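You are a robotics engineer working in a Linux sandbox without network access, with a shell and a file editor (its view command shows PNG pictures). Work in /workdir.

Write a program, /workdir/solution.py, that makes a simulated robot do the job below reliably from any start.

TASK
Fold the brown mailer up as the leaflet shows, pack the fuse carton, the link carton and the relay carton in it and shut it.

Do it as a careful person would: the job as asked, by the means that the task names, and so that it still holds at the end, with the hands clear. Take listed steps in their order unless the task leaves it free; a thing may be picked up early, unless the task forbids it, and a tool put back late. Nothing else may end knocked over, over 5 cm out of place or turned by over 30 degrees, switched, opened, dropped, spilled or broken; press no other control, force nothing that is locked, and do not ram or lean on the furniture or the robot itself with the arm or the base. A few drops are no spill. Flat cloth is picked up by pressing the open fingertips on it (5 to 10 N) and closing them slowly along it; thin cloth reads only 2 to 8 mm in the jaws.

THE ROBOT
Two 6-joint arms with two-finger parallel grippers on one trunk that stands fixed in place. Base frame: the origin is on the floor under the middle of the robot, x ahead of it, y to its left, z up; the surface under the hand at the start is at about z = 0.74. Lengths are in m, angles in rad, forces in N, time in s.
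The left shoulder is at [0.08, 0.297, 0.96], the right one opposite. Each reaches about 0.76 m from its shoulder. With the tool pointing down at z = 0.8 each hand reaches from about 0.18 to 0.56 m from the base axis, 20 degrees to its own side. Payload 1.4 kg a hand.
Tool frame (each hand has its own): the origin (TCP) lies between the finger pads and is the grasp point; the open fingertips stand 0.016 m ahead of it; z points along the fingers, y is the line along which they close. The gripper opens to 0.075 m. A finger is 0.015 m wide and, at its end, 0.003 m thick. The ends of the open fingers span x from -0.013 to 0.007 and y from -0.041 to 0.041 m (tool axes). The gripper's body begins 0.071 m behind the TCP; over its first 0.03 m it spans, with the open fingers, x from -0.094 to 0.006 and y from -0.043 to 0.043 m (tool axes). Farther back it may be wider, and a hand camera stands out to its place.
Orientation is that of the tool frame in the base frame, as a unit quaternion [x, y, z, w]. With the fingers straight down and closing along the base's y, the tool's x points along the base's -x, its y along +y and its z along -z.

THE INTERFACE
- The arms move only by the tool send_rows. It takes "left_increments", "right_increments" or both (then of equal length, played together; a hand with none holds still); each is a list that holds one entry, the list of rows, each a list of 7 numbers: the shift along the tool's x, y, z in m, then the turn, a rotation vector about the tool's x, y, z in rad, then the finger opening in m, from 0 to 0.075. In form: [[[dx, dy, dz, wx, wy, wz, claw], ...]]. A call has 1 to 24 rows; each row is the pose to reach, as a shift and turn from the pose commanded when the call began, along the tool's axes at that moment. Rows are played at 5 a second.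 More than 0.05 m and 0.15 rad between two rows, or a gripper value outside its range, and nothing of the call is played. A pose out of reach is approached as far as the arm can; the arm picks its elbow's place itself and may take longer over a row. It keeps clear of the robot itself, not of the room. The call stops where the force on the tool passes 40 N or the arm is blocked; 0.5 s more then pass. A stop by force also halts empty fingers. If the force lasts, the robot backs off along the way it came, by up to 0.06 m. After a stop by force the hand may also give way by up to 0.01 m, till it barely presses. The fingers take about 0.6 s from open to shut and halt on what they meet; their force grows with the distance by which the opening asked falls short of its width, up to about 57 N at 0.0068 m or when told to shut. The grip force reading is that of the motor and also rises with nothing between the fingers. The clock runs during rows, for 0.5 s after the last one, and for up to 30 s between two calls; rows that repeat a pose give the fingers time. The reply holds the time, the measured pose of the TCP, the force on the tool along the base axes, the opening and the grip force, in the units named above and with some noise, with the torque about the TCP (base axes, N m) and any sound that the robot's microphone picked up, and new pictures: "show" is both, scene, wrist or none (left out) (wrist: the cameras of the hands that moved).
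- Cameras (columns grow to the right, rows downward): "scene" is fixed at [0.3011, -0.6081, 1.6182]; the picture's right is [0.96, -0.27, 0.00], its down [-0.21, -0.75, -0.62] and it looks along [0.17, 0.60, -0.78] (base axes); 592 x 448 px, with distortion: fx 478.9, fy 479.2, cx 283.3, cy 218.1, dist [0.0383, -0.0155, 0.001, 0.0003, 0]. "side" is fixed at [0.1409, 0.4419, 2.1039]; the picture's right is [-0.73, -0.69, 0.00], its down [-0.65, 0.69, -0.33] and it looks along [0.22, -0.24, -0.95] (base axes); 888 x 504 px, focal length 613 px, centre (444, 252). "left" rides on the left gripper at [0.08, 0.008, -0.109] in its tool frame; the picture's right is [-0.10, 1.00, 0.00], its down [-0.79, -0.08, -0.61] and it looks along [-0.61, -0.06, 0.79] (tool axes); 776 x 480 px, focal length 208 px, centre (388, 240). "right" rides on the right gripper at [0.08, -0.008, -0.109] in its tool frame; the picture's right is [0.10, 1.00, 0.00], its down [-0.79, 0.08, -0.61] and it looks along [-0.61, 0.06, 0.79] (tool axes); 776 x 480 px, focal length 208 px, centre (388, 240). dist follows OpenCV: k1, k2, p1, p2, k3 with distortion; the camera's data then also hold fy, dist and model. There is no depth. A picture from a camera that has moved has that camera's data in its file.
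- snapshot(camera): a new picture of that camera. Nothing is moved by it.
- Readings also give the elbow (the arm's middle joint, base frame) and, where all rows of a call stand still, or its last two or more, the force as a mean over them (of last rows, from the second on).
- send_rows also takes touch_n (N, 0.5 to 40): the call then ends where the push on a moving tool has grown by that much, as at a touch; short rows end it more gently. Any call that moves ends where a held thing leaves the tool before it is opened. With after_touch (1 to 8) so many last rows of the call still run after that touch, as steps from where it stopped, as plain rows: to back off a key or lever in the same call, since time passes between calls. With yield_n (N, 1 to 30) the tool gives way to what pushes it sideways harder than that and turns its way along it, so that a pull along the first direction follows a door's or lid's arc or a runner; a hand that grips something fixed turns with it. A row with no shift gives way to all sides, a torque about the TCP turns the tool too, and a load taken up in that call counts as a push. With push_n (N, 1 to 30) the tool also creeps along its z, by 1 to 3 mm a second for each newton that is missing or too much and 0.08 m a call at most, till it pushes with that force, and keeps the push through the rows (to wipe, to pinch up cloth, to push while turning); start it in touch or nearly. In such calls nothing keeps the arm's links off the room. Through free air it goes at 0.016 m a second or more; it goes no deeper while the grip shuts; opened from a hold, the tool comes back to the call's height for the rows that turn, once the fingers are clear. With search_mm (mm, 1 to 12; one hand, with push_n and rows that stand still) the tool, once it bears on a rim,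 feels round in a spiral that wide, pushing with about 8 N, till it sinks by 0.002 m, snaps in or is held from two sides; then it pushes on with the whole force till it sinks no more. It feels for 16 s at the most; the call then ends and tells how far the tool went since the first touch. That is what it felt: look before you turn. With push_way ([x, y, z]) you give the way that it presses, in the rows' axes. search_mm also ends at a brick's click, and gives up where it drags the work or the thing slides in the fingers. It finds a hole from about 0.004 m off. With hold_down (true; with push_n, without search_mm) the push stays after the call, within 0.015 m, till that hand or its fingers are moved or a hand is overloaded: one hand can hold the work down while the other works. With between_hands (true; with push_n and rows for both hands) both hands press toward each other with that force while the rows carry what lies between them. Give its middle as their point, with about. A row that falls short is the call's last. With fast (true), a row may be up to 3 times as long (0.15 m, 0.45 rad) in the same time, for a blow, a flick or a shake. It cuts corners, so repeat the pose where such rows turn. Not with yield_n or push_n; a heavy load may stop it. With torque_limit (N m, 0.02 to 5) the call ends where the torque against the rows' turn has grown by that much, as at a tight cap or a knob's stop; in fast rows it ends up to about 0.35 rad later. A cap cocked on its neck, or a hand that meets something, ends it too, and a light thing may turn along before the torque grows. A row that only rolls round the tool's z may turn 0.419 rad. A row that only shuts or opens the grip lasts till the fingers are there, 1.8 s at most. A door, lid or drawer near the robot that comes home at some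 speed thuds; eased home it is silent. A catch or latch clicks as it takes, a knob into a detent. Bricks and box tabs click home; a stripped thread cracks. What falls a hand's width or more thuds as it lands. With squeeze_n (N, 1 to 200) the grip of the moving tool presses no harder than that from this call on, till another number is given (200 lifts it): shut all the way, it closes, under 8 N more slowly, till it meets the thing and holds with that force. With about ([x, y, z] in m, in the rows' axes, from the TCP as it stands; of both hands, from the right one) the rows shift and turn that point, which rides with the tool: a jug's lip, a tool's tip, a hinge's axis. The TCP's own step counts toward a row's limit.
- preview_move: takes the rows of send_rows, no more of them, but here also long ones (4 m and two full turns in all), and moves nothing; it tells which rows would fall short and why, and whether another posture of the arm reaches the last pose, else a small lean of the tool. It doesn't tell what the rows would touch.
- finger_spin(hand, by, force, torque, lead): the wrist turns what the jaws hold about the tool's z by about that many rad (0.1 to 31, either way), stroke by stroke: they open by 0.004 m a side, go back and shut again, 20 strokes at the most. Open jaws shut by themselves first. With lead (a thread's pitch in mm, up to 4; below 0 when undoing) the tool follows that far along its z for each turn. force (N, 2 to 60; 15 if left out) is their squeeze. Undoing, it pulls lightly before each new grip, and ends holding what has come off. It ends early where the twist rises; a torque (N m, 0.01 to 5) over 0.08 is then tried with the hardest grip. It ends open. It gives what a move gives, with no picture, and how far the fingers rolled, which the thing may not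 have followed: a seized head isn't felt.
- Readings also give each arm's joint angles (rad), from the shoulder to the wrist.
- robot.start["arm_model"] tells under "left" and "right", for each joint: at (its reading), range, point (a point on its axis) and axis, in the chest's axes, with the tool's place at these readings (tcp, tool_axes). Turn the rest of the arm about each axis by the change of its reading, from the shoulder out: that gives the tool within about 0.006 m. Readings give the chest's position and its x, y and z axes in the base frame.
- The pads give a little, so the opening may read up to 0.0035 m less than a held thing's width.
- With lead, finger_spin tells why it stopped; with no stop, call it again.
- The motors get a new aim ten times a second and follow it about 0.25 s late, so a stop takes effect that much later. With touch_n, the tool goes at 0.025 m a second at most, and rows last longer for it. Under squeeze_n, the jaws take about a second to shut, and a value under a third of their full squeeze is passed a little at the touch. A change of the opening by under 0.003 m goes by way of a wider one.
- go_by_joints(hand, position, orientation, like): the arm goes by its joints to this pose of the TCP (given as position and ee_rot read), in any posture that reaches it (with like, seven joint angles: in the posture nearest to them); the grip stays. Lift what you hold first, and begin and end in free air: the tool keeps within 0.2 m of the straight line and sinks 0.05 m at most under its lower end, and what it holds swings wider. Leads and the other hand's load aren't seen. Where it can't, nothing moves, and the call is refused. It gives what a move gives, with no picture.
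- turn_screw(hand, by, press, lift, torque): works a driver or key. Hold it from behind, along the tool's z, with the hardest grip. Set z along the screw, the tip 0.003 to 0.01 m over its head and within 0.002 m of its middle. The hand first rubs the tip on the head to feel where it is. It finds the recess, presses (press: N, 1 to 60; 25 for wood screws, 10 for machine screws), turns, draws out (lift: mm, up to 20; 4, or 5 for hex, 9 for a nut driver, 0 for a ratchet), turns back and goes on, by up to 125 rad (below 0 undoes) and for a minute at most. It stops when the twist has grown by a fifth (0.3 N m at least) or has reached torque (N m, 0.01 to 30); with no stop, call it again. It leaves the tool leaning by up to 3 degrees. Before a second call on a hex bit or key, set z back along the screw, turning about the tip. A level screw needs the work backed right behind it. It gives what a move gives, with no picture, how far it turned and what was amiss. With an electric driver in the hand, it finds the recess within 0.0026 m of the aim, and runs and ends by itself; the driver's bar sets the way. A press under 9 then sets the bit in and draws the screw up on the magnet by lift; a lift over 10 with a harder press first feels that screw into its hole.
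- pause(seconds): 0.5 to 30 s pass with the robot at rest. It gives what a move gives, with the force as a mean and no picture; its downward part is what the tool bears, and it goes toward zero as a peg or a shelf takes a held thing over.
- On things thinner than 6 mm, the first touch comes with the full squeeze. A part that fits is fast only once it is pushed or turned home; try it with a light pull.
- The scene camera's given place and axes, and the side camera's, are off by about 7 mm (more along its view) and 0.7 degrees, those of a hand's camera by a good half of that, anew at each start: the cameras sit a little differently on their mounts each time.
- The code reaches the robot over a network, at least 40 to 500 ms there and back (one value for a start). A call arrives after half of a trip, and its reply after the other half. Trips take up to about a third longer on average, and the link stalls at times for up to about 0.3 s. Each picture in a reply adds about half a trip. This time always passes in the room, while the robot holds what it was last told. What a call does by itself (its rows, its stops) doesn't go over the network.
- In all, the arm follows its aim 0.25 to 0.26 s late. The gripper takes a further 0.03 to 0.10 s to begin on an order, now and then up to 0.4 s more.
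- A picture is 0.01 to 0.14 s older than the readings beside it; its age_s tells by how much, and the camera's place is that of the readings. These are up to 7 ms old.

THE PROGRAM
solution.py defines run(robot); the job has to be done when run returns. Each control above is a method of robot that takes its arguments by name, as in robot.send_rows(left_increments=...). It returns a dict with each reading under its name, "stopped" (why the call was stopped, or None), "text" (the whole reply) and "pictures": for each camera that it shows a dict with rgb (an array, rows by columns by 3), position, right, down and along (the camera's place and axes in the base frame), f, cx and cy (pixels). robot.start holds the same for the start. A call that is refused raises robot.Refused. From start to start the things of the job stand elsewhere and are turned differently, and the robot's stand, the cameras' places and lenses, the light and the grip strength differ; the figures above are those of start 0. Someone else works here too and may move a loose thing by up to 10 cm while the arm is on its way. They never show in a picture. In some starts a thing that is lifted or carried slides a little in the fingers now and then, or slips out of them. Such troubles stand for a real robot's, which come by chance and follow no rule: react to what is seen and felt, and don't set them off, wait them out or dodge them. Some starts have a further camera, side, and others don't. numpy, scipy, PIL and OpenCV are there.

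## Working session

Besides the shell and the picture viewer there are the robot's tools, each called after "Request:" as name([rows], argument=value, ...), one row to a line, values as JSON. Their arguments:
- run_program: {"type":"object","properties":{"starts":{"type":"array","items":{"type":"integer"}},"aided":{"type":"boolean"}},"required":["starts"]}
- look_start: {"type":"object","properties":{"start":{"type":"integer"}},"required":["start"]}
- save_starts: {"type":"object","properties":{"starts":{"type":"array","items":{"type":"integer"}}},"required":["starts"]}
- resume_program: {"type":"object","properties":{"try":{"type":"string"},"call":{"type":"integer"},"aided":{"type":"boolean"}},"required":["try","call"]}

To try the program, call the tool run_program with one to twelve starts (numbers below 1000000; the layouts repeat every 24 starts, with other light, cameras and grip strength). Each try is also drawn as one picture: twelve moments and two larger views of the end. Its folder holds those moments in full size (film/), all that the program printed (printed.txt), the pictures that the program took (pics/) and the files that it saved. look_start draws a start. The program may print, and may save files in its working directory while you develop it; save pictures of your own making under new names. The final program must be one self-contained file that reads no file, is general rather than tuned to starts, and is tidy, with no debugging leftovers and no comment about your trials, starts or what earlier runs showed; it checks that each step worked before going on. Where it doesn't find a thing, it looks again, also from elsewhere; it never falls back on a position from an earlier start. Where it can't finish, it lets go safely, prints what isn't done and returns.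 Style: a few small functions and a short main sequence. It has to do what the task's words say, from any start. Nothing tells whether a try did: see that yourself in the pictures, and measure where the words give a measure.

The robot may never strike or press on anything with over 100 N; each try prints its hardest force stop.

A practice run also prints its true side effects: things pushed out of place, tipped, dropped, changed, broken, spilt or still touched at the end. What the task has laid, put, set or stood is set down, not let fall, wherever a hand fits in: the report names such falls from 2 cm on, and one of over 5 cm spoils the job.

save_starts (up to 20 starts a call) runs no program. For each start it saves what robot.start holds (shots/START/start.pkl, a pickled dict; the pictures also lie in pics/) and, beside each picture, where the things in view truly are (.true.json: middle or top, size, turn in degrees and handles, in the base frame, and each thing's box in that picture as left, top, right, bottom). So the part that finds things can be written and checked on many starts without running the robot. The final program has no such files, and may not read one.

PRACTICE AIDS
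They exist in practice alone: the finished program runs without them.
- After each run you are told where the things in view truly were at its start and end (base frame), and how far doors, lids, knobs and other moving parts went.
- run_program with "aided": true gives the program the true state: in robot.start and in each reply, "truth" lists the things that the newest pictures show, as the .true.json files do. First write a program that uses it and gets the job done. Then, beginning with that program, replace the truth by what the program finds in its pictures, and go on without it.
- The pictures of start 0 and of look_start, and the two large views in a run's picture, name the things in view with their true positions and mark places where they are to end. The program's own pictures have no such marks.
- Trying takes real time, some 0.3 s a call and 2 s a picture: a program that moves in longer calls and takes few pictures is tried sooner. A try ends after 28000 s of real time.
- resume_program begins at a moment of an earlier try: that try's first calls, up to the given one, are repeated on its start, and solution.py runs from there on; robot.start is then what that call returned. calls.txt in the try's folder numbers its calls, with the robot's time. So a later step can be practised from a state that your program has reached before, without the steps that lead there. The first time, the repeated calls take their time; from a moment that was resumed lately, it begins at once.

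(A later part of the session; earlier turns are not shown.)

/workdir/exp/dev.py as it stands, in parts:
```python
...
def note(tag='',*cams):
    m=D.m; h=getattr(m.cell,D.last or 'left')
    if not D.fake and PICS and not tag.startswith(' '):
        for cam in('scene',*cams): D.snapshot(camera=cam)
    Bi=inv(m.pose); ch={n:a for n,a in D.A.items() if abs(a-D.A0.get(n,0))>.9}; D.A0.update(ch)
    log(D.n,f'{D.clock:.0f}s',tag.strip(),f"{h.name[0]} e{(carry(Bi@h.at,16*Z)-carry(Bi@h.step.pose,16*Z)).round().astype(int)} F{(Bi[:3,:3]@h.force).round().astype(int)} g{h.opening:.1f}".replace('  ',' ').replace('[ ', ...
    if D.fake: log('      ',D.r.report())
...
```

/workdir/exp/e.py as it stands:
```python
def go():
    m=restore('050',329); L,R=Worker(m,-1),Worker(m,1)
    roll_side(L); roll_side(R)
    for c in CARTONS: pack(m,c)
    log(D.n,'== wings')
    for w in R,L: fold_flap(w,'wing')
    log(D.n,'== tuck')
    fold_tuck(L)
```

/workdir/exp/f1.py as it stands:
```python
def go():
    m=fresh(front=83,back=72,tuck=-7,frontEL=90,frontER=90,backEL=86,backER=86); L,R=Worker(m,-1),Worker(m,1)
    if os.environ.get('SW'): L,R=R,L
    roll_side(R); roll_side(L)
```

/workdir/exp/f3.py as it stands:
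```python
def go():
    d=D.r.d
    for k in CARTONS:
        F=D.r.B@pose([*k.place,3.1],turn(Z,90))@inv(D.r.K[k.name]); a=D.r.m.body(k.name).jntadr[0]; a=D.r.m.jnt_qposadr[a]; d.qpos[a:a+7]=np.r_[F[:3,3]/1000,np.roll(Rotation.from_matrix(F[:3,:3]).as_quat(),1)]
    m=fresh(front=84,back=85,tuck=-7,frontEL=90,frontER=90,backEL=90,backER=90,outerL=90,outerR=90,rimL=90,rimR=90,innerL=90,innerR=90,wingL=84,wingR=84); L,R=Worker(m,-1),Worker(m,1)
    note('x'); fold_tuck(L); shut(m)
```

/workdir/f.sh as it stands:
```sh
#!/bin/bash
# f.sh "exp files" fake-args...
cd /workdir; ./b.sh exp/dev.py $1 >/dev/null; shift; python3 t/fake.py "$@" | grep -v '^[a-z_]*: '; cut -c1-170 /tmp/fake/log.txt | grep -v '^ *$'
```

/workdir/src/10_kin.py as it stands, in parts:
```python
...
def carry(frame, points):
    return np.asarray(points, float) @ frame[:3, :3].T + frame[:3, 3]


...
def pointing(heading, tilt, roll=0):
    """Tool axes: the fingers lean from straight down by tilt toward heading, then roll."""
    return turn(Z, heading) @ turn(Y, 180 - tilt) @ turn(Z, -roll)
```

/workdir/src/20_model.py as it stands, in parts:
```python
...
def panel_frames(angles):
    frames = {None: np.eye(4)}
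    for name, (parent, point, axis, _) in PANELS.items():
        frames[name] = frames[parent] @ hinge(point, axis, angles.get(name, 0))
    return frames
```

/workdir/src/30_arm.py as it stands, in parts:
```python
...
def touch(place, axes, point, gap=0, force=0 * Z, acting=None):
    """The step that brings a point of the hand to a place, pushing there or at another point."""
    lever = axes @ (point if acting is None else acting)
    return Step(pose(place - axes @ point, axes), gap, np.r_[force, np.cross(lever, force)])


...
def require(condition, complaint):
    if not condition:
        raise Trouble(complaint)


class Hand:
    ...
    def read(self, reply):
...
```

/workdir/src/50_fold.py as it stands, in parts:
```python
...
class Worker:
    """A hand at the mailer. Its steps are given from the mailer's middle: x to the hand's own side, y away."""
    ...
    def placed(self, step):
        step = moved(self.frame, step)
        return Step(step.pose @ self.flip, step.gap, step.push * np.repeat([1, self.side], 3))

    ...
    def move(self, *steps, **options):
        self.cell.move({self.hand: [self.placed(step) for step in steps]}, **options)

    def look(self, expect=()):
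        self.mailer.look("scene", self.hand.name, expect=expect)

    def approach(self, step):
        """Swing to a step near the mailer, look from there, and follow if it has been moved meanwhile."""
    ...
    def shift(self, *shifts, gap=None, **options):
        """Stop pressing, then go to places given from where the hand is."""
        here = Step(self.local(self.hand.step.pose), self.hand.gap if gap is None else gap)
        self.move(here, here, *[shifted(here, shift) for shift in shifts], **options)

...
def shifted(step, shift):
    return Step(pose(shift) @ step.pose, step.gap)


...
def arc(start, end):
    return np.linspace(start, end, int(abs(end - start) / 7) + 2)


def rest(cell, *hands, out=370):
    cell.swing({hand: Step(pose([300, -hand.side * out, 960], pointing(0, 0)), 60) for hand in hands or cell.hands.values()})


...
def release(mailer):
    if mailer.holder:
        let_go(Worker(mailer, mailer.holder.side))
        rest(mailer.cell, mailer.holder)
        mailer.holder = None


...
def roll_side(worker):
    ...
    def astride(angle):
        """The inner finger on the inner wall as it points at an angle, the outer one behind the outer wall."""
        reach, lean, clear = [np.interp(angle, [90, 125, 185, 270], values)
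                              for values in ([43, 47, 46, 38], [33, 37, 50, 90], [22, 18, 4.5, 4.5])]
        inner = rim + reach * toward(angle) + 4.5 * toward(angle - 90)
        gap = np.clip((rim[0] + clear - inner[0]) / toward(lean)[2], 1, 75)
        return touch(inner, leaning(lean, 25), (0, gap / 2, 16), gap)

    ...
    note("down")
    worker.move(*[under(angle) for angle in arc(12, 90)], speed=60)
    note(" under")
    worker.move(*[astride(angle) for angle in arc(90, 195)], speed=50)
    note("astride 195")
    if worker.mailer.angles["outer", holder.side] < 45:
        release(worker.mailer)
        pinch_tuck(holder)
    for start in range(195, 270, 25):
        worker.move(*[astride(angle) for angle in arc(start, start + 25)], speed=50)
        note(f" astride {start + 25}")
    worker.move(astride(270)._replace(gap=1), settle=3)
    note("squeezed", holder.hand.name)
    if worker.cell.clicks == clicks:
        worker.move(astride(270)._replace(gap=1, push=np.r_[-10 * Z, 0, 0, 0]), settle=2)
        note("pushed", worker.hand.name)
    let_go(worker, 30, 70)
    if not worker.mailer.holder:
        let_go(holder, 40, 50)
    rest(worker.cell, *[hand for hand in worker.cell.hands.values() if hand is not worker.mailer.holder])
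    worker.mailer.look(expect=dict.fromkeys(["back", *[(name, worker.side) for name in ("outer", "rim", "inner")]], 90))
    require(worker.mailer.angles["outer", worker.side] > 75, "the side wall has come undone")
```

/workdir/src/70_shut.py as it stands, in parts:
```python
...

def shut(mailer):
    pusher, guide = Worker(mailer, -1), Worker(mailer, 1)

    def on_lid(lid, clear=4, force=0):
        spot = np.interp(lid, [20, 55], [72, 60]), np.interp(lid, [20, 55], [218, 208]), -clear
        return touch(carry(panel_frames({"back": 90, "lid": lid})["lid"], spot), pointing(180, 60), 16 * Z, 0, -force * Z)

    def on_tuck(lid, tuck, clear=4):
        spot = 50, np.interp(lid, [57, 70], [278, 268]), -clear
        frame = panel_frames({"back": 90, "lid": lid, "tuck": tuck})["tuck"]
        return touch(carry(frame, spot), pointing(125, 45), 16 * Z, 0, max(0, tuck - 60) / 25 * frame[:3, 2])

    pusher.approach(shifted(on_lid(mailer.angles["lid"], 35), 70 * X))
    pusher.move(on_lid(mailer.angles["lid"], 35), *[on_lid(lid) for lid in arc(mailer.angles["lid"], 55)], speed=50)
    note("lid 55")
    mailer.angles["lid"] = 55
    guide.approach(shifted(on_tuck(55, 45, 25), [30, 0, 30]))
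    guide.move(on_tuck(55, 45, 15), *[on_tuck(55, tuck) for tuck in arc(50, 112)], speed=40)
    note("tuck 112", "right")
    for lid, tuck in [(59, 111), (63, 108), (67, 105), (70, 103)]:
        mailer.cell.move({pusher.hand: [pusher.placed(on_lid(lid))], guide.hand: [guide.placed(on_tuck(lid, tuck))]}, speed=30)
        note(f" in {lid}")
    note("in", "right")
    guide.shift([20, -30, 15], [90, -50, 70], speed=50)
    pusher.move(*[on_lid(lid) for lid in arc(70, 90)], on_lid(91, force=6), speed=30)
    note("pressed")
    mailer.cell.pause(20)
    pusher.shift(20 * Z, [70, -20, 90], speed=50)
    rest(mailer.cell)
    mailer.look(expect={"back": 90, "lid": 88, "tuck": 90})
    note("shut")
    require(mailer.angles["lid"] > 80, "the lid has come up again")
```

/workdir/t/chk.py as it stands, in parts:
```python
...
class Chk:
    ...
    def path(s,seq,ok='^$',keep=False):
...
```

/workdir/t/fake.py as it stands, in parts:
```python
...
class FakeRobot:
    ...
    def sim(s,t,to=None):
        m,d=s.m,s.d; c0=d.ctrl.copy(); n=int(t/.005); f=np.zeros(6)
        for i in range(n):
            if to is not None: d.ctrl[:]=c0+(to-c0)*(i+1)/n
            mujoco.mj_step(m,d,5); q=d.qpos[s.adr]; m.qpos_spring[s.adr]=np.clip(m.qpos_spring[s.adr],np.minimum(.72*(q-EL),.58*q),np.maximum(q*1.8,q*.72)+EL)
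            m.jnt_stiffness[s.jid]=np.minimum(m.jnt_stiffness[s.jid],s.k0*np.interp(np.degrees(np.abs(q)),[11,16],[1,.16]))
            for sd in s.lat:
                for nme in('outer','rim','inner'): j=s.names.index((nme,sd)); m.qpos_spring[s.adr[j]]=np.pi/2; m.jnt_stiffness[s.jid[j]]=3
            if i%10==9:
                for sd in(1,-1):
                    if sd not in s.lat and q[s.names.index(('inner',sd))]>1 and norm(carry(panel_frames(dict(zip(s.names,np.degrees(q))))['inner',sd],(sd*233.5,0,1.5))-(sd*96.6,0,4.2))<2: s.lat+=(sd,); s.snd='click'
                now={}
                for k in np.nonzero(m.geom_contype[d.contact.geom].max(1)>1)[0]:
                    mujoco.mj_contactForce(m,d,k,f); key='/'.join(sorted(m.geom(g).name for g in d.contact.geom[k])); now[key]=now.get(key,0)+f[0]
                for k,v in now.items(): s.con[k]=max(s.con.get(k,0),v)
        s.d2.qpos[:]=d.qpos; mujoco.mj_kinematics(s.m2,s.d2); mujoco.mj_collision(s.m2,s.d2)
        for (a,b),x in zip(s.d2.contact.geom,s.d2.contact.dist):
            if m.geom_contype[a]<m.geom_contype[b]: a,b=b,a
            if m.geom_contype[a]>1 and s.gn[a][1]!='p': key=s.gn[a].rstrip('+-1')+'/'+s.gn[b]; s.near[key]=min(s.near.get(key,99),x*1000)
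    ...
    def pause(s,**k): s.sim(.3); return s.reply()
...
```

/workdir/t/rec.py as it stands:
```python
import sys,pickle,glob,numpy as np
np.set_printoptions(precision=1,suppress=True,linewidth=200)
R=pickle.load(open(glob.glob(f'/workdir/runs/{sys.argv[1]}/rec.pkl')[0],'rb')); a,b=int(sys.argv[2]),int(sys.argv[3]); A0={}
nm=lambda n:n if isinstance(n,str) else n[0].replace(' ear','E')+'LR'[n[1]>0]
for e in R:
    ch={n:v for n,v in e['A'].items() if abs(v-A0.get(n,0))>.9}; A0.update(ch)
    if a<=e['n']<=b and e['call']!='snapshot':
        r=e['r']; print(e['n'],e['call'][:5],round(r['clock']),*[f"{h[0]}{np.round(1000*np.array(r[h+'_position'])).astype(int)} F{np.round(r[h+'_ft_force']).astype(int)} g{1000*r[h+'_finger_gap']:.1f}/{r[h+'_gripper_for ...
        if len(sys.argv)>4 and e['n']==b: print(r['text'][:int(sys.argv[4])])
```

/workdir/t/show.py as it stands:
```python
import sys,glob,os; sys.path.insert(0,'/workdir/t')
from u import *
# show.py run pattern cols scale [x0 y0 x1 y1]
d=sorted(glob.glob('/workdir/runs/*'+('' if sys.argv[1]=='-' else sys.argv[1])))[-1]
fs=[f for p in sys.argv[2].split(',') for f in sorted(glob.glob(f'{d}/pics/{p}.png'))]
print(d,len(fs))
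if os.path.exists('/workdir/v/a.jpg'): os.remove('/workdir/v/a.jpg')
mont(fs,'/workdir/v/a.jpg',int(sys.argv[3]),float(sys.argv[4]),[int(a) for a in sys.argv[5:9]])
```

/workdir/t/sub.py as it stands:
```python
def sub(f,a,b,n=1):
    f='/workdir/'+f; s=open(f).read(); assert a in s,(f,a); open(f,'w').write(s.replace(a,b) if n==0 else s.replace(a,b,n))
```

```bash
cd /workdir && ls runs/052_start22/pics/*.png | xargs -n1 basename | tr '\n' ' '; python3 t/rec.py 052_start22 351 360; python3 t/show.py 052_start22 "*_left,*_right" 2 1.0
```

```text
376_left.png 379_scene.png 380_left.png 382_scene.png 385_scene.png 388_scene.png 393_scene.png 394_right.png 403_scene.png 404_right.png 406_scene.png 407_left.png 412_scene.png 413_left.png 414_right.png 351 send_ 711 l[402  87 786] F[-1  0  1] g47.2/1 r[473 -76 959] F[ 1 -1  5] g2.1/59 (410, -5, -89, 0) outerL=90 rimL=62 innerL=67
352 send_ 713 l[401  90 783] F[-4  1  2] g29.4/2 r[473 -77 959] F[ 0 -2  4] g2.1/60 (410, -5, -89, 0) frontEL=89 outerL=88 rimL=67 innerL=85
353 send_ 716 l[402  97 782] F[0 1 0] g9.4/5 r[474 -76 959] F[-1 -1  1] g2.1/60 (410, -5, -89, 0) outerL=90 innerL=112
354 send_ 717 l[402  97 782] F[ 2 -1  0] g9.4/4 r[473 -76 958] F[-4 -3  3] g2.1/60 (410, -5, -89, 0) 
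355 send_ 718 l[402  97 782] F[-1  0  1] g8.4/58 r[473 -76 958] F[-2 -2  5] g2.1/59 (410, -5, -89, 0) 
358 send_ 720 l[401  98 781] F[ 2 -2 13] g8.4/58 r[473 -76 958] F[-1 -2  4] g2.1/59 (410, -4, -89, 0) rimL=68
/workdir/runs/052_start22 7
```

View /workdir/v/a.jpg

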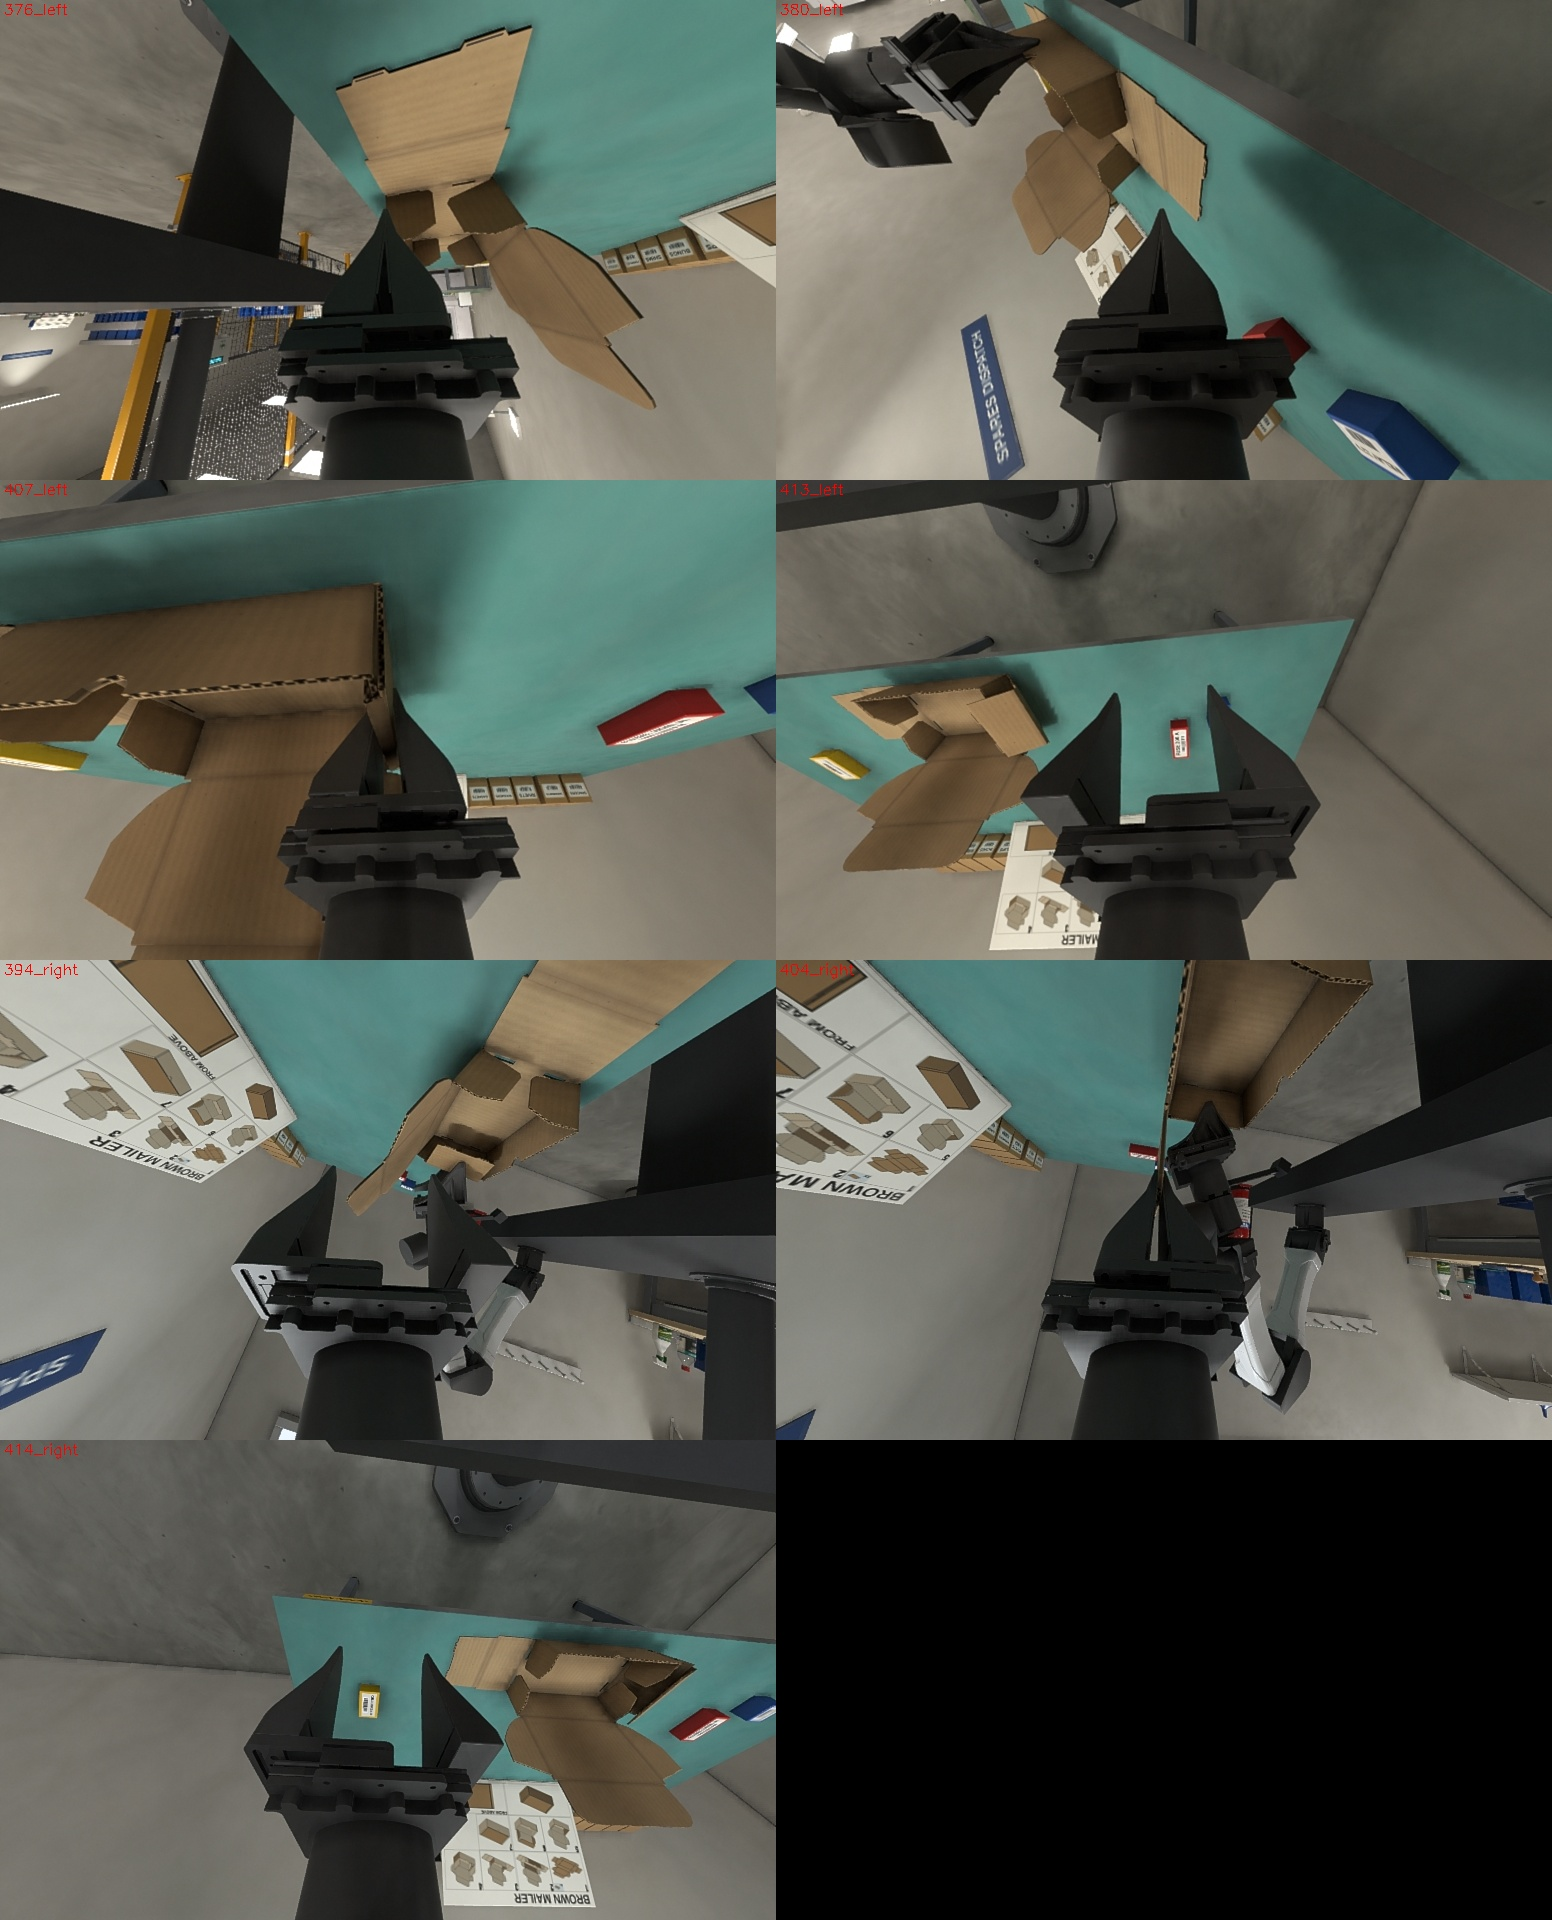

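```bash
cd /workdir && python3 - <<'E'
import sys; sys.path.insert(0,'t')
from sub import sub
sub('src/50_fold.py','''[np.interp(angle, [90, 125, 185, 270], values)
                              for values in ([43, 47, 46, 38], [33, 37, 50, 90], [22, 18, 4.5, 4.5])]''','''[np.interp(angle, [90, 125, 180, 195, 270], values)
                              for values in ([43, 46, 40, 37, 48], [33, 37, 47, 54, 90], [22, 18, 4.5, 4.5, 4.5])]''')
sub('src/50_fold.py','''    for start in range(195, 270, 25):
        worker.move(*[astride(angle) for angle in arc(start, start + 25)], speed=50)
        note(f" astride {start + 25}")
    worker.move(astride(270)._replace(gap=1), settle=3)
    note("squeezed", holder.hand.name)
    if worker.cell.clicks == clicks:
        worker.move(astride(270)._replace(gap=1, push=np.r_[-10 * Z, 0, 0, 0]), settle=2)
        note("pushed", worker.hand.name)
''','''    for start, end in (195, 220), (220, 240), (240, 252), (252, 260), (260, 266), (266, 270):
        worker.move(*[astride(angle) for angle in arc(start, end)[1:]], speed=50)
        note(f" astride {end}")
    if worker.cell.clicks == clicks:
        worker.move(astride(270)._replace(gap=1), settle=3)
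        note(" squeezed")
    for squeeze in 5, 12:
        if worker.cell.clicks == clicks:
            high = shifted(astride(270), 14 * Z)
            worker.move(astride(270)._replace(gap=16), high._replace(gap=16), speed=30)
            note(" up")
            worker.move(high._replace(gap=1), settle=3, squeeze_n=squeeze)
            note(" light")
            worker.move(shifted(astride(270), -4 * Z)._replace(gap=1), speed=20, settle=1)
            note(" slid")
            worker.move(astride(270)._replace(gap=1), settle=3, squeeze_n=200)
            note(" squeezed")
''')
E
SW=1 ./f.sh exp/f1.py 22 422 0 -90 | sed -n '10,29p'; ./b.sh exp/dev.py exp/e.py
```

```text
14 27s astride 195 l e[-1 2 1] F[-3 -1 3] g51.4  back=69 backEL=96 outerL=90 rimL=46 innerL=65
       Lf/innerL:5N Lf/outerL:9N Rf/front:66N Lf/front_earL:3
15 30s left r e[0 0 0] F[-1 0 0] g26.0 (421, -1, -90, 0) front=83
       Lf/innerL:3N Lf/outerL:3N Rf/front:3 Lf/front_earL:3
21 42s upright r e[1 -4 0] F[1 0 7] g3.0 (422, -3, -90, 0) back=87 lid=5 tuck=0 backEL=89 outerL=86 rimL=56 innerL=56
       Lf/innerL:3N Lf/outerL:6N Rf/tuck:69N Lf/front_earL:3 Lf/back_earL:8 LF/wingL:9
22 43s astride 220 l e[-1 4 2] F[-2 0 3] g42.3 (423, -2, -90, 0) outerL=90 rimL=70 innerL=62
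       Lf/innerL:2N Lf/outerL:6N Rf/tuck:67N Lf/front_earL:3 Lf/back_earL:6 LF/wingL:9 LF/lid:9
23 44s astride 240 l e[-1 4 2] F[-2 0 3] g31.4  outerL=88 rimL=84 innerL=68
       Lf/innerL:2N Lf/outerL:5N Rf/tuck:66N Lf/front_earL:3 Lf/back_earL:5
24 45s astride 252 l e[-1 4 2] F[-2 0 3] g23.3 (423, -2, -91, 0) rimL=89 innerL=74
       Rf/tuck:66N Lf/innerL:2N Lf/outerL:3N Lf/front_earL:3 Lf/back_earL:5 LF/outerL:6 Lf/rimL:7 LF/rimL:7 LF/innerL:8
25 46s astride 260 l e[-1 4 3] F[-1 0 3] g17.3  outerL=89 rimL=90 innerL=80
       Lf/innerL:2N Rf/tuck:66N Lf/outerL:3N LF/outerL:3 Lf/front_earL:3 Lf/rimL:4 LF/rimL:4 Lf/back_earL:5 LF/innerL:5 LF/front_earL:7 Lm5/tuck:8
26 46s astride 266 l e[-1 4 3] F[-1 0 3] g12.6  innerL=86
       Rf/tuck:66N Lf/outerL:3N Lf/innerL:2N LF/outerL:1 LF/innerL:2 LF/rimL:2 Lf/rimL:2 Lf/front_earL:3 Lf/back_earL:4 LF/front_earL:5 Lm5/tuck:8
27 47s astride 270 l e[0 4 3] F[-1 0 3] g9.9  innerL=90
       Lf/innerL:6N LF/outerL:2N Lf/outerL:8N Rf/tuck:62N LF/innerL:0 Lf/rimL:1 LF/rimL:1 Lf/front_earL:3 Lf/back_earL:3 LF/front_earL:3 Lm5/tuck:8
28 49s left l e[0 0 0] F[0 1 0] g30.0 (424, -2, -91, 0) tuck=-1
       Rf/tuck:67N Lf/innerL:8 Lm5/tuck:9 LF/innerL:9 LF/outerL:9 Lf/outerL:9
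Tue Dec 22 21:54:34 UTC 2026
```

Request:
resume_program(try="050_start22", call=329, aided=true)

```text
start 22: the program ran to its end; ended at 1034 s after 227 calls; force stops 0; side effects: none; picture: runs/053_start22/film.png
truly, at the start (base frame, m): brown mailer middle [0.454, 0.046, 0.741], turned -89.0 degrees; fuse carton middle [0.479, 0.416, 0.754], turned -91.0 degrees; brown mailer inside top [0.458, 0.046, 0.743], turned -89.0 degrees; link carton middle [0.613, -0.283, 0.752], turned -21.0 degrees; relay carton middle [0.624, 0.507, 0.755], turned 13.0 degrees; brown mailer right front ear middle [0.367, -0.082, 0.741], turned to -0.0 degrees (shut 90.0, open 0.0); brown mailer front wall middle [0.364, 0.044, 0.741], turned to 0.0 degrees (shut 90.0, open 0.0); brown mailer right outer wall middle [0.456, -0.089, 0.741], turned to -0.0 degrees (shut 90.0, open 0.0); brown mailer right wall top middle [0.456, -0.124, 0.741], turned to 0.0 degrees (shut 90.0, open 0.0); brown mailer left front ear middle [0.363, 0.171, 0.741], turned to -0.0 degrees (shut 90.0, open 0.0); brown mailer right inner wall middle [0.457, -0.158, 0.741], turned to 0.0 degrees (shut 90.0, open 0.0); brown mailer left outer wall middle [0.452, 0.181, 0.741], turned to -0.0 degrees (shut 90.0, open 0.0); brown mailer right back ear middle [0.545, -0.079, 0.741], turned to 0.0 degrees (shut 90.0, open 0.0); brown mailer back wall middle [0.545, 0.047, 0.741], turned to -0.0 degrees (shut 90.0, open 0.0); brown mailer left wall top middle [0.451, 0.216, 0.741], turned to 0.0 degrees (shut 90.0, open 0.0); brown mailer left inner wall middle [0.451, 0.25, 0.741], turned to 0.0 degrees (shut 90.0, open 0.0)
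truly, at the end (base frame, m): brown mailer middle [0.414, -0.003, 0.741], turned -89.0 degrees; fuse carton middle [0.415, 0.051, 0.757], turned 178.0 degrees; brown mailer inside top [0.418, -0.003, 0.743], turned -89.0 degrees; link carton middle [0.415, -0.05, 0.755], turned 1.0 degrees; relay carton middle [0.417, 0.002, 0.758], turned 1.0 degrees; brown mailer left lid wing middle [0.462, 0.093, 0.865], turned to 81.0 degrees (shut 90.0, open 0.0); brown mailer tuck flap middle [0.472, -0.003, 0.936], turned to 56.6 degrees (shut 90.0, open 0.0); brown mailer left wall top middle [0.412, 0.097, 0.806], turned to 73.1 degrees (shut 90.0, open 0.0); brown mailer lid middle [0.486, -0.002, 0.861], turned to -2.9 degrees (shut 90.0, open 0.0); brown mailer left inner wall middle [0.412, 0.093, 0.775], turned to 106.0 degrees (shut 90.0, open 0.0); brown mailer left outer wall middle [0.412, 0.1, 0.773], turned to 89.8 degrees (shut 90.0, open 0.0); brown mailer left front ear middle [0.379, 0.096, 0.772], turned to 89.6 degrees (shut 90.0, open 0.0); brown mailer left back ear middle [0.448, 0.097, 0.774], turned to 89.5 degrees (shut 90.0, open 0.0); brown mailer right lid wing middle [0.464, -0.097, 0.865], turned to 83.4 degrees (shut 90.0, open 0.0); brown mailer front wall middle [0.355, -0.004, 0.773], turned to 89.7 degrees (shut 90.0, open 0.0); brown mailer back wall middle [0.475, -0.003, 0.773], turned to 85.2 degrees (shut 90.0, open 0.0)
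truly, parts that move: brown mailer right front ear turns from 90 (shut) to 0 (open) degrees: -0 at the start, -0 to 93.4 on the way, 89.5 at the end; brown mailer front wall turns from 90 (shut) to 0 (open) degrees: 0 at the start, 0 to 91.1 on the way, 89.7 at the end; brown mailer right outer wall turns from 90 (shut) to 0 (open) degrees: -0 at the start, -0 to 90.4 on the way, 89.6 at the end; brown mailer right wall top turns from 90 (shut) to 0 (open) degrees: 0 at the start, 0 to 93.7 on the way, 81.3 at the end; brown mailer left front ear turns from 90 (shut) to 0 (open) degrees: -0 at the start, -0 to 92.2 on the way, 89.6 at the end; brown mailer right inner wall turns from 90 (shut) to 0 (open) degrees: 0 at the start, 0 to 111.2 on the way, 98 at the end; brown mailer left outer wall turns from 90 (shut) to 0 (open) degrees: -0 at the start, -0 to 90.4 on the way, 89.8 at the end; brown mailer right back ear turns from 90 (shut) to 0 (open) degrees: 0 at the start, 0 to 90 on the way, 89.5 at the end
```

```bash
cd /workdir; tail -n +5 runs/053*/log.txt | cut -c1-230 
```

```text
341 691s astride 195 l e[0 4 3] F[-3 -1 2] g51.5 (411, -2, -90, 0) frontEL=92 outerL=90 rimL=47 innerL=57 backEL=97
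342 694s left r e[-1 2 1] F[-2 2 -2] g26.5 (411, -2, -89, 0) front=83 frontEL=91
347    look 379 0.45 [-1.  0. -0.] backER+5 frontER-5 backEL-9 frontEL-3  
350 710s upright r e[2 1 -1] F[-1 4 7] g2.2 (411, -4, -89, 0) back=87 rimL=49 innerL=55 backEL=90 lid=2 tuck=5
351 711s astride 220 l e[1 4 3] F[-2 -3 3] g44.3  rimL=67 innerL=60
352 712s astride 240 l e[2 4 4] F[-1 -2 3] g30.9  rimL=80 innerL=70
353 713s astride 252 l e[2 4 3] F[1 1 2] g22.1  frontEL=89 outerL=89 rimL=84 innerL=79
354 715s astride 260 l e[3 4 4] F[0 1 8] g18.1  rimL=82 innerL=85
  # 355 {'stopped in row 1 (left hand)': 'the held thing left the tool; the commanded pose is now the measured one'} stopped in row 1 (left hand): the held thing left the tool; the commanded pose is now the measured one
356 718s astride 266 l e[1 1 0] F[0 0 1] g12.6  outerL=90 rimL=69 innerL=110
  # 357 {'stopped in row 1 (left hand)': 'the held thing left the tool; the commanded pose is now the measured one'} stopped in row 1 (left hand): the held thing left the tool; the commanded pose is now the measured one
358 720s astride 270 l e[1 1 1] F[4 3 2] g8.7 (411, -3, -89, 0) rimL=70
359 721s squeezed l e[1 1 1] F[2 2 2] g8.2  rimL=68 innerL=112
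360 723s up l e[2 1 -1] F[1 -1 -1] g15.8 (410, -2, -89, 0) innerL=104
361 725s light l e[0 1 -1] F[1 -1 1] g9.5  rimL=69 innerL=111
362 727s slid l e[1 3 5] F[-2 -2 11] g9.1  rimL=77 innerL=103
363 728s squeezed l e[1 3 2] F[1 1 4] g8.5  
364 730s up l e[0 1 0] F[0 0 -1] g16.6  rimL=76
365 732s light l e[0 1 0] F[2 2 0] g8.8  innerL=105
366 734s slid l e[-2 -1 11] F[-1 -9 35] g8.8  
367 735s squeezed l e[-1 0 9] F[-2 -9 29] g8.8  
368 739s left l e[1 -1 -3] F[0 1 -1] g29.8 (411, -2, -89, 0) innerL=104
369 741s left r e[2 -1 -3] F[-1 0 -1] g40.1  tuck=2
374    look 665 0.41 [ 1. -0. -0.] backER+5 frontER-5 rimL+13 innerL-14  
378    look 409 0.32 [ 1. -1.  0.] backER+7 frontER-5 backEL-7 rimL+13 innerL-14  
381 756s hold front l e[-1 1 0] F[-2 -2 11] g2.4 (411, -3, -89, 0) front=89 back=83 rimL=75 lid=1
385    look 455 0.36 [1. 2. 0.] backER+7 frontER-5 backEL-9 rimL+14 innerL-14  
387 762s lifted l e[-3 -2 -4] F[3 4 -2] g2.4 (409, -2, -89, 8) front=83 innerL=104
390 767s down l e[-3 -2 -1] F[-4 0 22] g2.4 (411, -1, -88, 0) front=91 outerR=6 rimR=3 innerR=3
391 772s under r e[1 -1 -2] F[3 2 -1] g0.0  outerR=83 rimR=6 innerR=6 backER=88
393 777s astride 195 r e[-2 3 2] F[1 0 1] g51.5  outerR=90 rimR=84 innerR=18 backER=90
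394 779s astride 220 r e[-2 4 4] F[-1 2 3] g45.4  rimR=90 innerR=34
395 780s astride 240 r e[-2 4 4] F[2 -2 3] g29.9  rimR=93 innerR=57
396 781s astride 252 r e[-3 4 4] F[3 -4 10] g21.8  frontER=92 innerR=68
397 782s astride 260 r e[-5 3 5] F[3 -3 12] g21.0  frontER=90 outerR=89 innerR=70
398 784s astride 266 r e[-8 3 6] F[6 -5 12] g20.5  rimR=92
399 784s astride 270 r e[-9 3 7] F[6 -5 17] g20.3  innerR=72
400 786s squeezed r e[-9 3 7] F[4 -4 17] g19.9  rimR=90 innerR=74
  # 401 {'stopped in row 4 (right hand)': 'the held thing left the tool; the commanded pose is now the measured one'} stopped in row 4 (right hand): the held thing left the tool; the commanded pose is now the measured one
402 789s up l e[-2 -3 -2] F[-2 -1 23] g2.4  rimR=72 innerR=102 rimL=74 innerL=105
403 791s light r e[-2 2 1] F[0 -2 0] g8.6  outerR=90 rimR=69 innerR=111
  # 404 {'heard': 'click, click'} 
404 792s slid r e[-1 5 5] F[0 -2 8] g9.4  rimR=82 innerR=98
405 794s squeezed r e[-2 6 2] F[0 -3 -2] g8.5 (411, -2, -88, 0) 
406 796s left r e[1 1 0] F[0 1 -2] g30.7  
411    look 584 0.48 [-1. -0.  0.] backER+4 frontER-4 backEL-8 outerL-3 rimL+13 innerL-4 outerR+3 rimR+9 innerR-8  
412 804s left l e[-1 -1 -5] F[1 0 -2] g25.4  
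418    locate fuse  3 (519, 380, 754, 180, 0) [ 0. -2.  0.]
421    locate fuse  1 (519, 380, 754, 180, 0) [ 2. -2. -1.]
426 819s picked fuse carton l e[-2 -1 0] F[-1 4 -3] g33.8  
430    look 282 0.24 [1. 1. 0.] backER+3 frontER-6 backEL-8 outerL+5 rimL+13 innerL-4 outerR+3 rimR+9 innerR-8  
433 830s down l e[-4 -3 -1] F[-1 -2 9] g33.8  
436 832s packed l e[-2 0 -3] F[0 1 -1] g40.3  
   shows 0.1047945205479452
444    locate link  3 (518, -390, 752, -1, 0) [5. 1. 2.]
447    locate link  1 (518, -390, 752, -1, 0) [3. 1. 1.]
452 850s picked link carton r e[0 -1 -2] F[0 -1 -2] g39.6  
456    look 294 0.32 [ 0.  1. -0.] backER+3 frontER-7 backEL-8 rimL+12 innerL-4 rimR+9 innerR-8  
459 860s down r e[1 -3 0] F[1 -2 5] g39.6  
462 863s packed r e[0 -2 0] F[0 0 -1] g46.9  
   shows 0.17475931352030138
470    locate relay 3 (457, 454, 755, 0, 0) None
475    locate relay 6 (457, 454, 755, 0, 0) [-0. -2.  1.]
478    locate relay 1 (457, 454, 755, 0, 0) [ 1. -2. -0.]
483 884s picked relay carton l e[-3 -3 0] F[0 1 -2] g35.0  
487    look 297 0.3 [1. 1. 0.] frontER-9 backEL-8 rimL+12 innerL-4 outerR+3 rimR+9 innerR-8  
490 895s down l e[-4 -3 -1] F[-1 -3 8] g35.0  
493 898s packed l e[0 0 -4] F[0 0 -1] g42.0  
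   shows 0.1202706088699574
496 == wings
500    look 484 0.29 [ 1. -1. -0.] frontER-9 backEL-11 frontEL-6 rimL+13 innerL-3 outerR+3 rimR+8 innerR-8  
503 912s hold front l e[-3 0 -3] F[-3 -4 9] g2.7 (410, -2, -88, 0) 
507    look 542 0.61 [-1.  1.  0.] front-4 frontER-9 backEL-9 frontEL-7 rimL+11 innerL-3 outerR+3 rimR+8 innerR-8  
512 947s over r e[3 3 1] F[1 -1 1] g0.0 (411, 0, -87, 0) lid=-3 wingR=143
517    look 509 0.42 [-0. -1.  0.] frontER-7 backEL-10 frontEL-5 rimL+10 outerR+11 rimR+8 innerR-8 wingR+4  
518 956s left l e[-1 0 -3] F[1 1 -1] g26.5  lid=-1 wingR=84
523    look 389 0.6 [-1. -1.  0.] backER-3 frontER-7 backEL-9 frontEL-5 outerL+4 rimL+6 rimR+9 innerR-8 wingR+4  
526 968s hold front r e[2 1 -1] F[0 2 12] g2.7  
530    look 520 0.44 [ 2. -2. -1.] front-3 tuck+4 backER-3 frontER-7 backEL-12 frontEL-7 outerL+4 rimL+9 outerR+3 rimR+6 innerR-8 wingR+8  
535 1002s over l e[-8 5 -3] F[-3 -1 0] g0.0 (416, -5, -91, 0) front=90 wingL=138 lid=-3
540    look 373 0.55 [ 2. -5. -3.] backER-4 frontER-7 backEL-12 frontEL-9 outerL+4 rimL+9 outerR+5 rimR+4 innerR-7 wingR+23 wingL+7 BAD 
540 == tuck
544    look 628 0.41 [ 2. -1.  0.] front-4 backER-4 frontER-7 backEL-10 frontEL-10 outerL+3 rimL+9 innerR-7  
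547 1017s upright l e[-1 1 -4] F[0 3 7] g2.0 (416, -5, -90, 0) back=86 wingL=81 lid=3 tuck=4
549 1021s tuck bent l e[0 -1 2] F[-2 -2 4] g2.0  back=83 lid=-30 tuck=111
551 1026s left l e[1 0 -1] F[2 2 0] g26.0 (414, -3, -89, 0) back=85 lid=4 tuck=57
554    look 626 0.42 [ 1. -0.  1.] tuck+4 backER-3 frontER-8 backEL-8 frontEL-8 rimL+9 outerR+6 rimR-3 innerR-7 lid-8  
555 1031s left r e[1 0 -1] F[-1 3 -2] g25.6  lid=-3
END 556 1034s real 766s (414, -3, -89, 0) {'fuse carton': (415, 51, 757, 178, 0), 'link carton': (415, -50, 755, 1, 0), 'relay carton': (417, 2, 758, 1, 0)} frontER=90 front=90 outerR=90 rimR=81 frontEL=90 innerR=98 outerL=90 back
```

View /workdir/runs/053_start22/film.png

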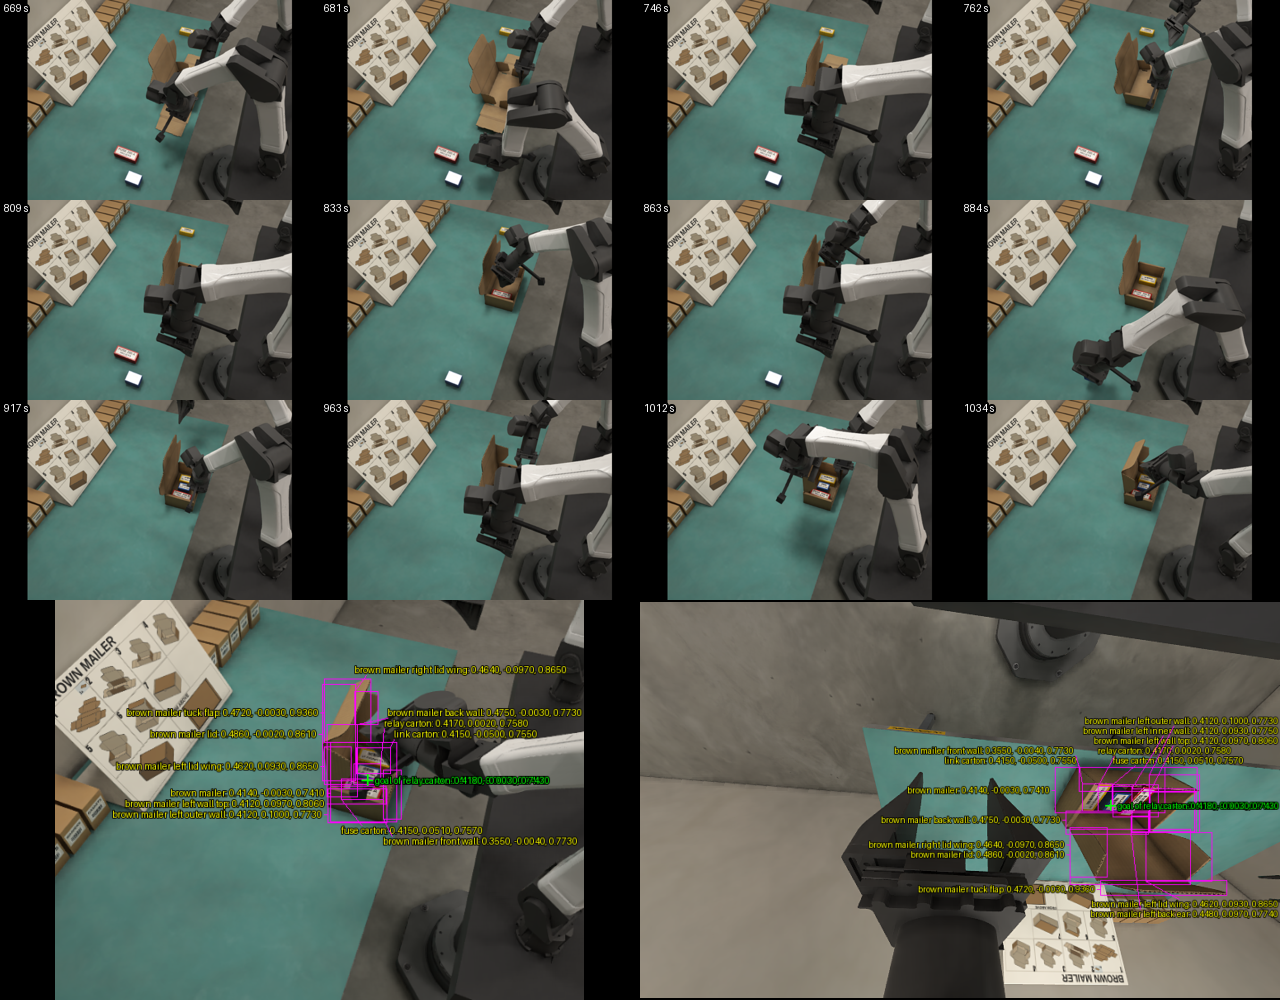

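```bash
cd /workdir
python3 - <<'E'
import sys; sys.path.insert(0,'t')
from sub import sub
sub('t/fake.py',"[11,16],[1,.16]","[11,16],[1,.16*float(os.environ.get('KS',1))]")
s=open('src/70_shut.py').read()
i=s.index('def shut(')
s=s[:i]+'''def shut(mailer):
    """One hand lowers the lid. The other bends the tuck flap in, bracing it against the first, till it is inside."""
    pusher, guide, angles = Worker(mailer, -1), Worker(mailer, 1), mailer.angles

    def on_lid(lid, clear=4, force=0):
        spot = np.interp(lid, [20, 55], [72, 55]), np.interp(lid, [20, 55], [218, 208]), -clear
        return touch(carry(panel_frames({"back": 88, "lid": lid})["lid"], spot), pointing(180, 60), 16 * Z, 0, -force * Z)

    def on_tuck(lid, tuck, clear=4):
        frame = panel_frames({"back": 88, "lid": lid, "tuck": tuck})["tuck"]
        spot = 30, np.interp(lid + tuck, [110, 175, 190], [285, 273, 268]), -clear
        return touch(carry(frame, spot), pointing(125, 45), 16 * Z, 0, max(0, tuck - 60) / 30 * frame[:3, 2])

    release(mailer)
    pusher.approach(shifted(on_lid(angles["lid"], 35), 70 * X))
    pusher.move(on_lid(angles["lid"], 35), *[on_lid(lid) for lid in arc(angles["lid"], 55)], speed=50)
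    note("lid 55")
    angles["lid"] = 55
    guide.approach(shifted(on_tuck(55, 45, 25), [30, 0, 30]))
    guide.move(on_tuck(55, 45, 15), *[on_tuck(55, tuck) for tuck in arc(50, 120)], speed=40)
    note("tuck 120", "right")
    for lid, tuck in [(59, 120), (63, 120), (67, 120), (71, 118)]:
        mailer.cell.move({pusher.hand: [pusher.placed(on_lid(lid))], guide.hand: [guide.placed(on_tuck(lid, tuck))]}, speed=30)
        note(f" in {lid}")
    note("in", "right")
    guide.shift([10, -25, 3], [80, -50, 70], speed=50)
    note(" off")
    pusher.move(*[on_lid(lid) for lid in arc(71, 91)], on_lid(92, force=6), speed=30)
    note("pressed")
    mailer.cell.pause(20)
    pusher.shift(20 * Z, [70, -20, 90], speed=50)
    rest(mailer.cell)
    mailer.look(expect={"back": 90, "lid": 88, "tuck": 90})
    note("shut")
    require(angles["lid"] > 80, "the lid has come up again")
'''
open('src/70_shut.py','w').write(s)
E
sed -i 's/wingL=84,wingR=84/wingL=82,wingR=83/; s/front=84/front=89/' exp/f3.py
for k in 1 0.4; do KS=$k ./f.sh exp/f3.py 22 420 0 -90 | sed -n '/lid 55/,$p'; done
```

```text
22 42s lid 55 l e[0 2 1] F[-1 1 1] g-4.0  back=91 lid=50 wingR=88 wingL=88
       Lf/lid:2N Lf/tuck:0 Lf/wingL:1
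25 49s tuck 120 r e[3 -2 -2] F[1 -4 1] g-4.0 (433, 2, -83, 0) back=89 lid=54 tuck=96
       Rf/tuck:3N Lf/lid:3N Lf/wingL:9
26 50s in 59 l e[0 5 3] F[-1 2 2] g-3.9 (435, 3, -82, 0) back=90 lid=57 tuck=92
       Rf/tuck:3N Lf/lid:3N
27 51s in 63 l e[0 5 3] F[-1 2 2] g-3.9 (438, 3, -81, 0) back=91 lid=60 tuck=90
       Lf/lid:3N Rf/tuck:2N
28 52s in 67 l e[1 5 3] F[-1 2 2] g-3.9 (439, 4, -80, 0) lid=63 tuck=86
       Rf/tuck:3N Lf/lid:3N
29 52s in 71 l e[1 5 3] F[-1 2 2] g-3.9 (439, 5, -80, 0) lid=67 tuck=83
       Rf/tuck:2N Lf/lid:2N
29 52s in l e[1 5 3] F[-1 2 2] g-3.9  
30 56s off r e[0 0 0] F[-1 0 0] g-4.0  lid=69 tuck=66
       Rf/tuck:2N Lf/lid:2N
31 58s pressed l e[1 4 6] F[-3 0 12] g-4.0  front=91 lid=86 tuck=53
       Lf/lid:13N
35 66s shut l e[0 0 0] F[0 0 0] g60.0  front=89 lid=58 tuck=66
       Lf/lid:12N Lf/wingL:2 Lf/tuck:6
TROUBLE the lid has come up again
END 35 66s real 14s (439, 5, -80, 0) {'fuse carton': (432, 49, 743, 7, 0), 'link carton': (440, -45, 743, 6, 0), 'relay carton': (436, 4, 743, 7, 0)} front=89 back=91 lid
!! 35 dry run ok
22 42s lid 55 l e[0 0 0] F[-1 0 1] g-4.0  back=91 lid=51 wingR=88 wingL=88
       Lf/lid:1N Lf/tuck:0 Lf/wingL:1
25 49s tuck 120 r e[1 -1 -1] F[0 -3 0] g-3.9 (422, -1, -89, 0) back=88 lid=53 tuck=114
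       Lf/lid:2N Rf/tuck:2N Rf/lid:8 Lf/wingL:9
26 50s in 59 l e[0 5 3] F[-1 2 1] g-3.9 (424, -1, -87, 0) lid=56 tuck=112
       Lf/lid:3N Rf/tuck:2N Rf/lid:8
27 51s in 63 l e[1 5 3] F[-1 2 2] g-3.9 (426, 0, -86, 0) back=90 lid=60 tuck=109
       Lf/lid:2N Rf/tuck:2N Rf/lid:7
28 52s in 67 l e[1 5 4] F[-1 1 2] g-3.9 (427, 0, -85, 0) lid=63 tuck=107
       Lf/lid:4N Rf/tuck:3N Rf/lid:6 Rf/front:8
29 52s in 71 l e[1 4 4] F[-1 1 2] g-3.9 (428, 0, -85, 0) back=91 lid=66 tuck=105
       Lf/lid:2N Rf/tuck:2N Rf/front:2 Rf/lid:5
29 52s in l e[1 4 4] F[-1 1 2] g-3.9  
30 56s off r e[0 0 0] F[-1 0 0] g-4.0 (428, 1, -85, 0) front=84 lid=68 tuck=99
       Lf/lid:2N Rf/tuck:2N Rf/front:1 Rf/lid:6
31 58s pressed l e[-2 0 -1] F[-1 0 7] g-4.0  front=89 lid=91 tuck=89
       Lf/lid:8N
35 66s shut l e[0 0 0] F[0 0 0] g60.0  
       Lf/lid:8N
END 35 66s real 14s (428, 1, -85, 0) {'fuse carton': (428, 48, 743, 4, 0), 'link carton': (434, -45, 743, 4, 0), 'relay carton': (431, 3, 743, 4, 0)} front=89 back=91 lid
!! 35 dry run ok
```

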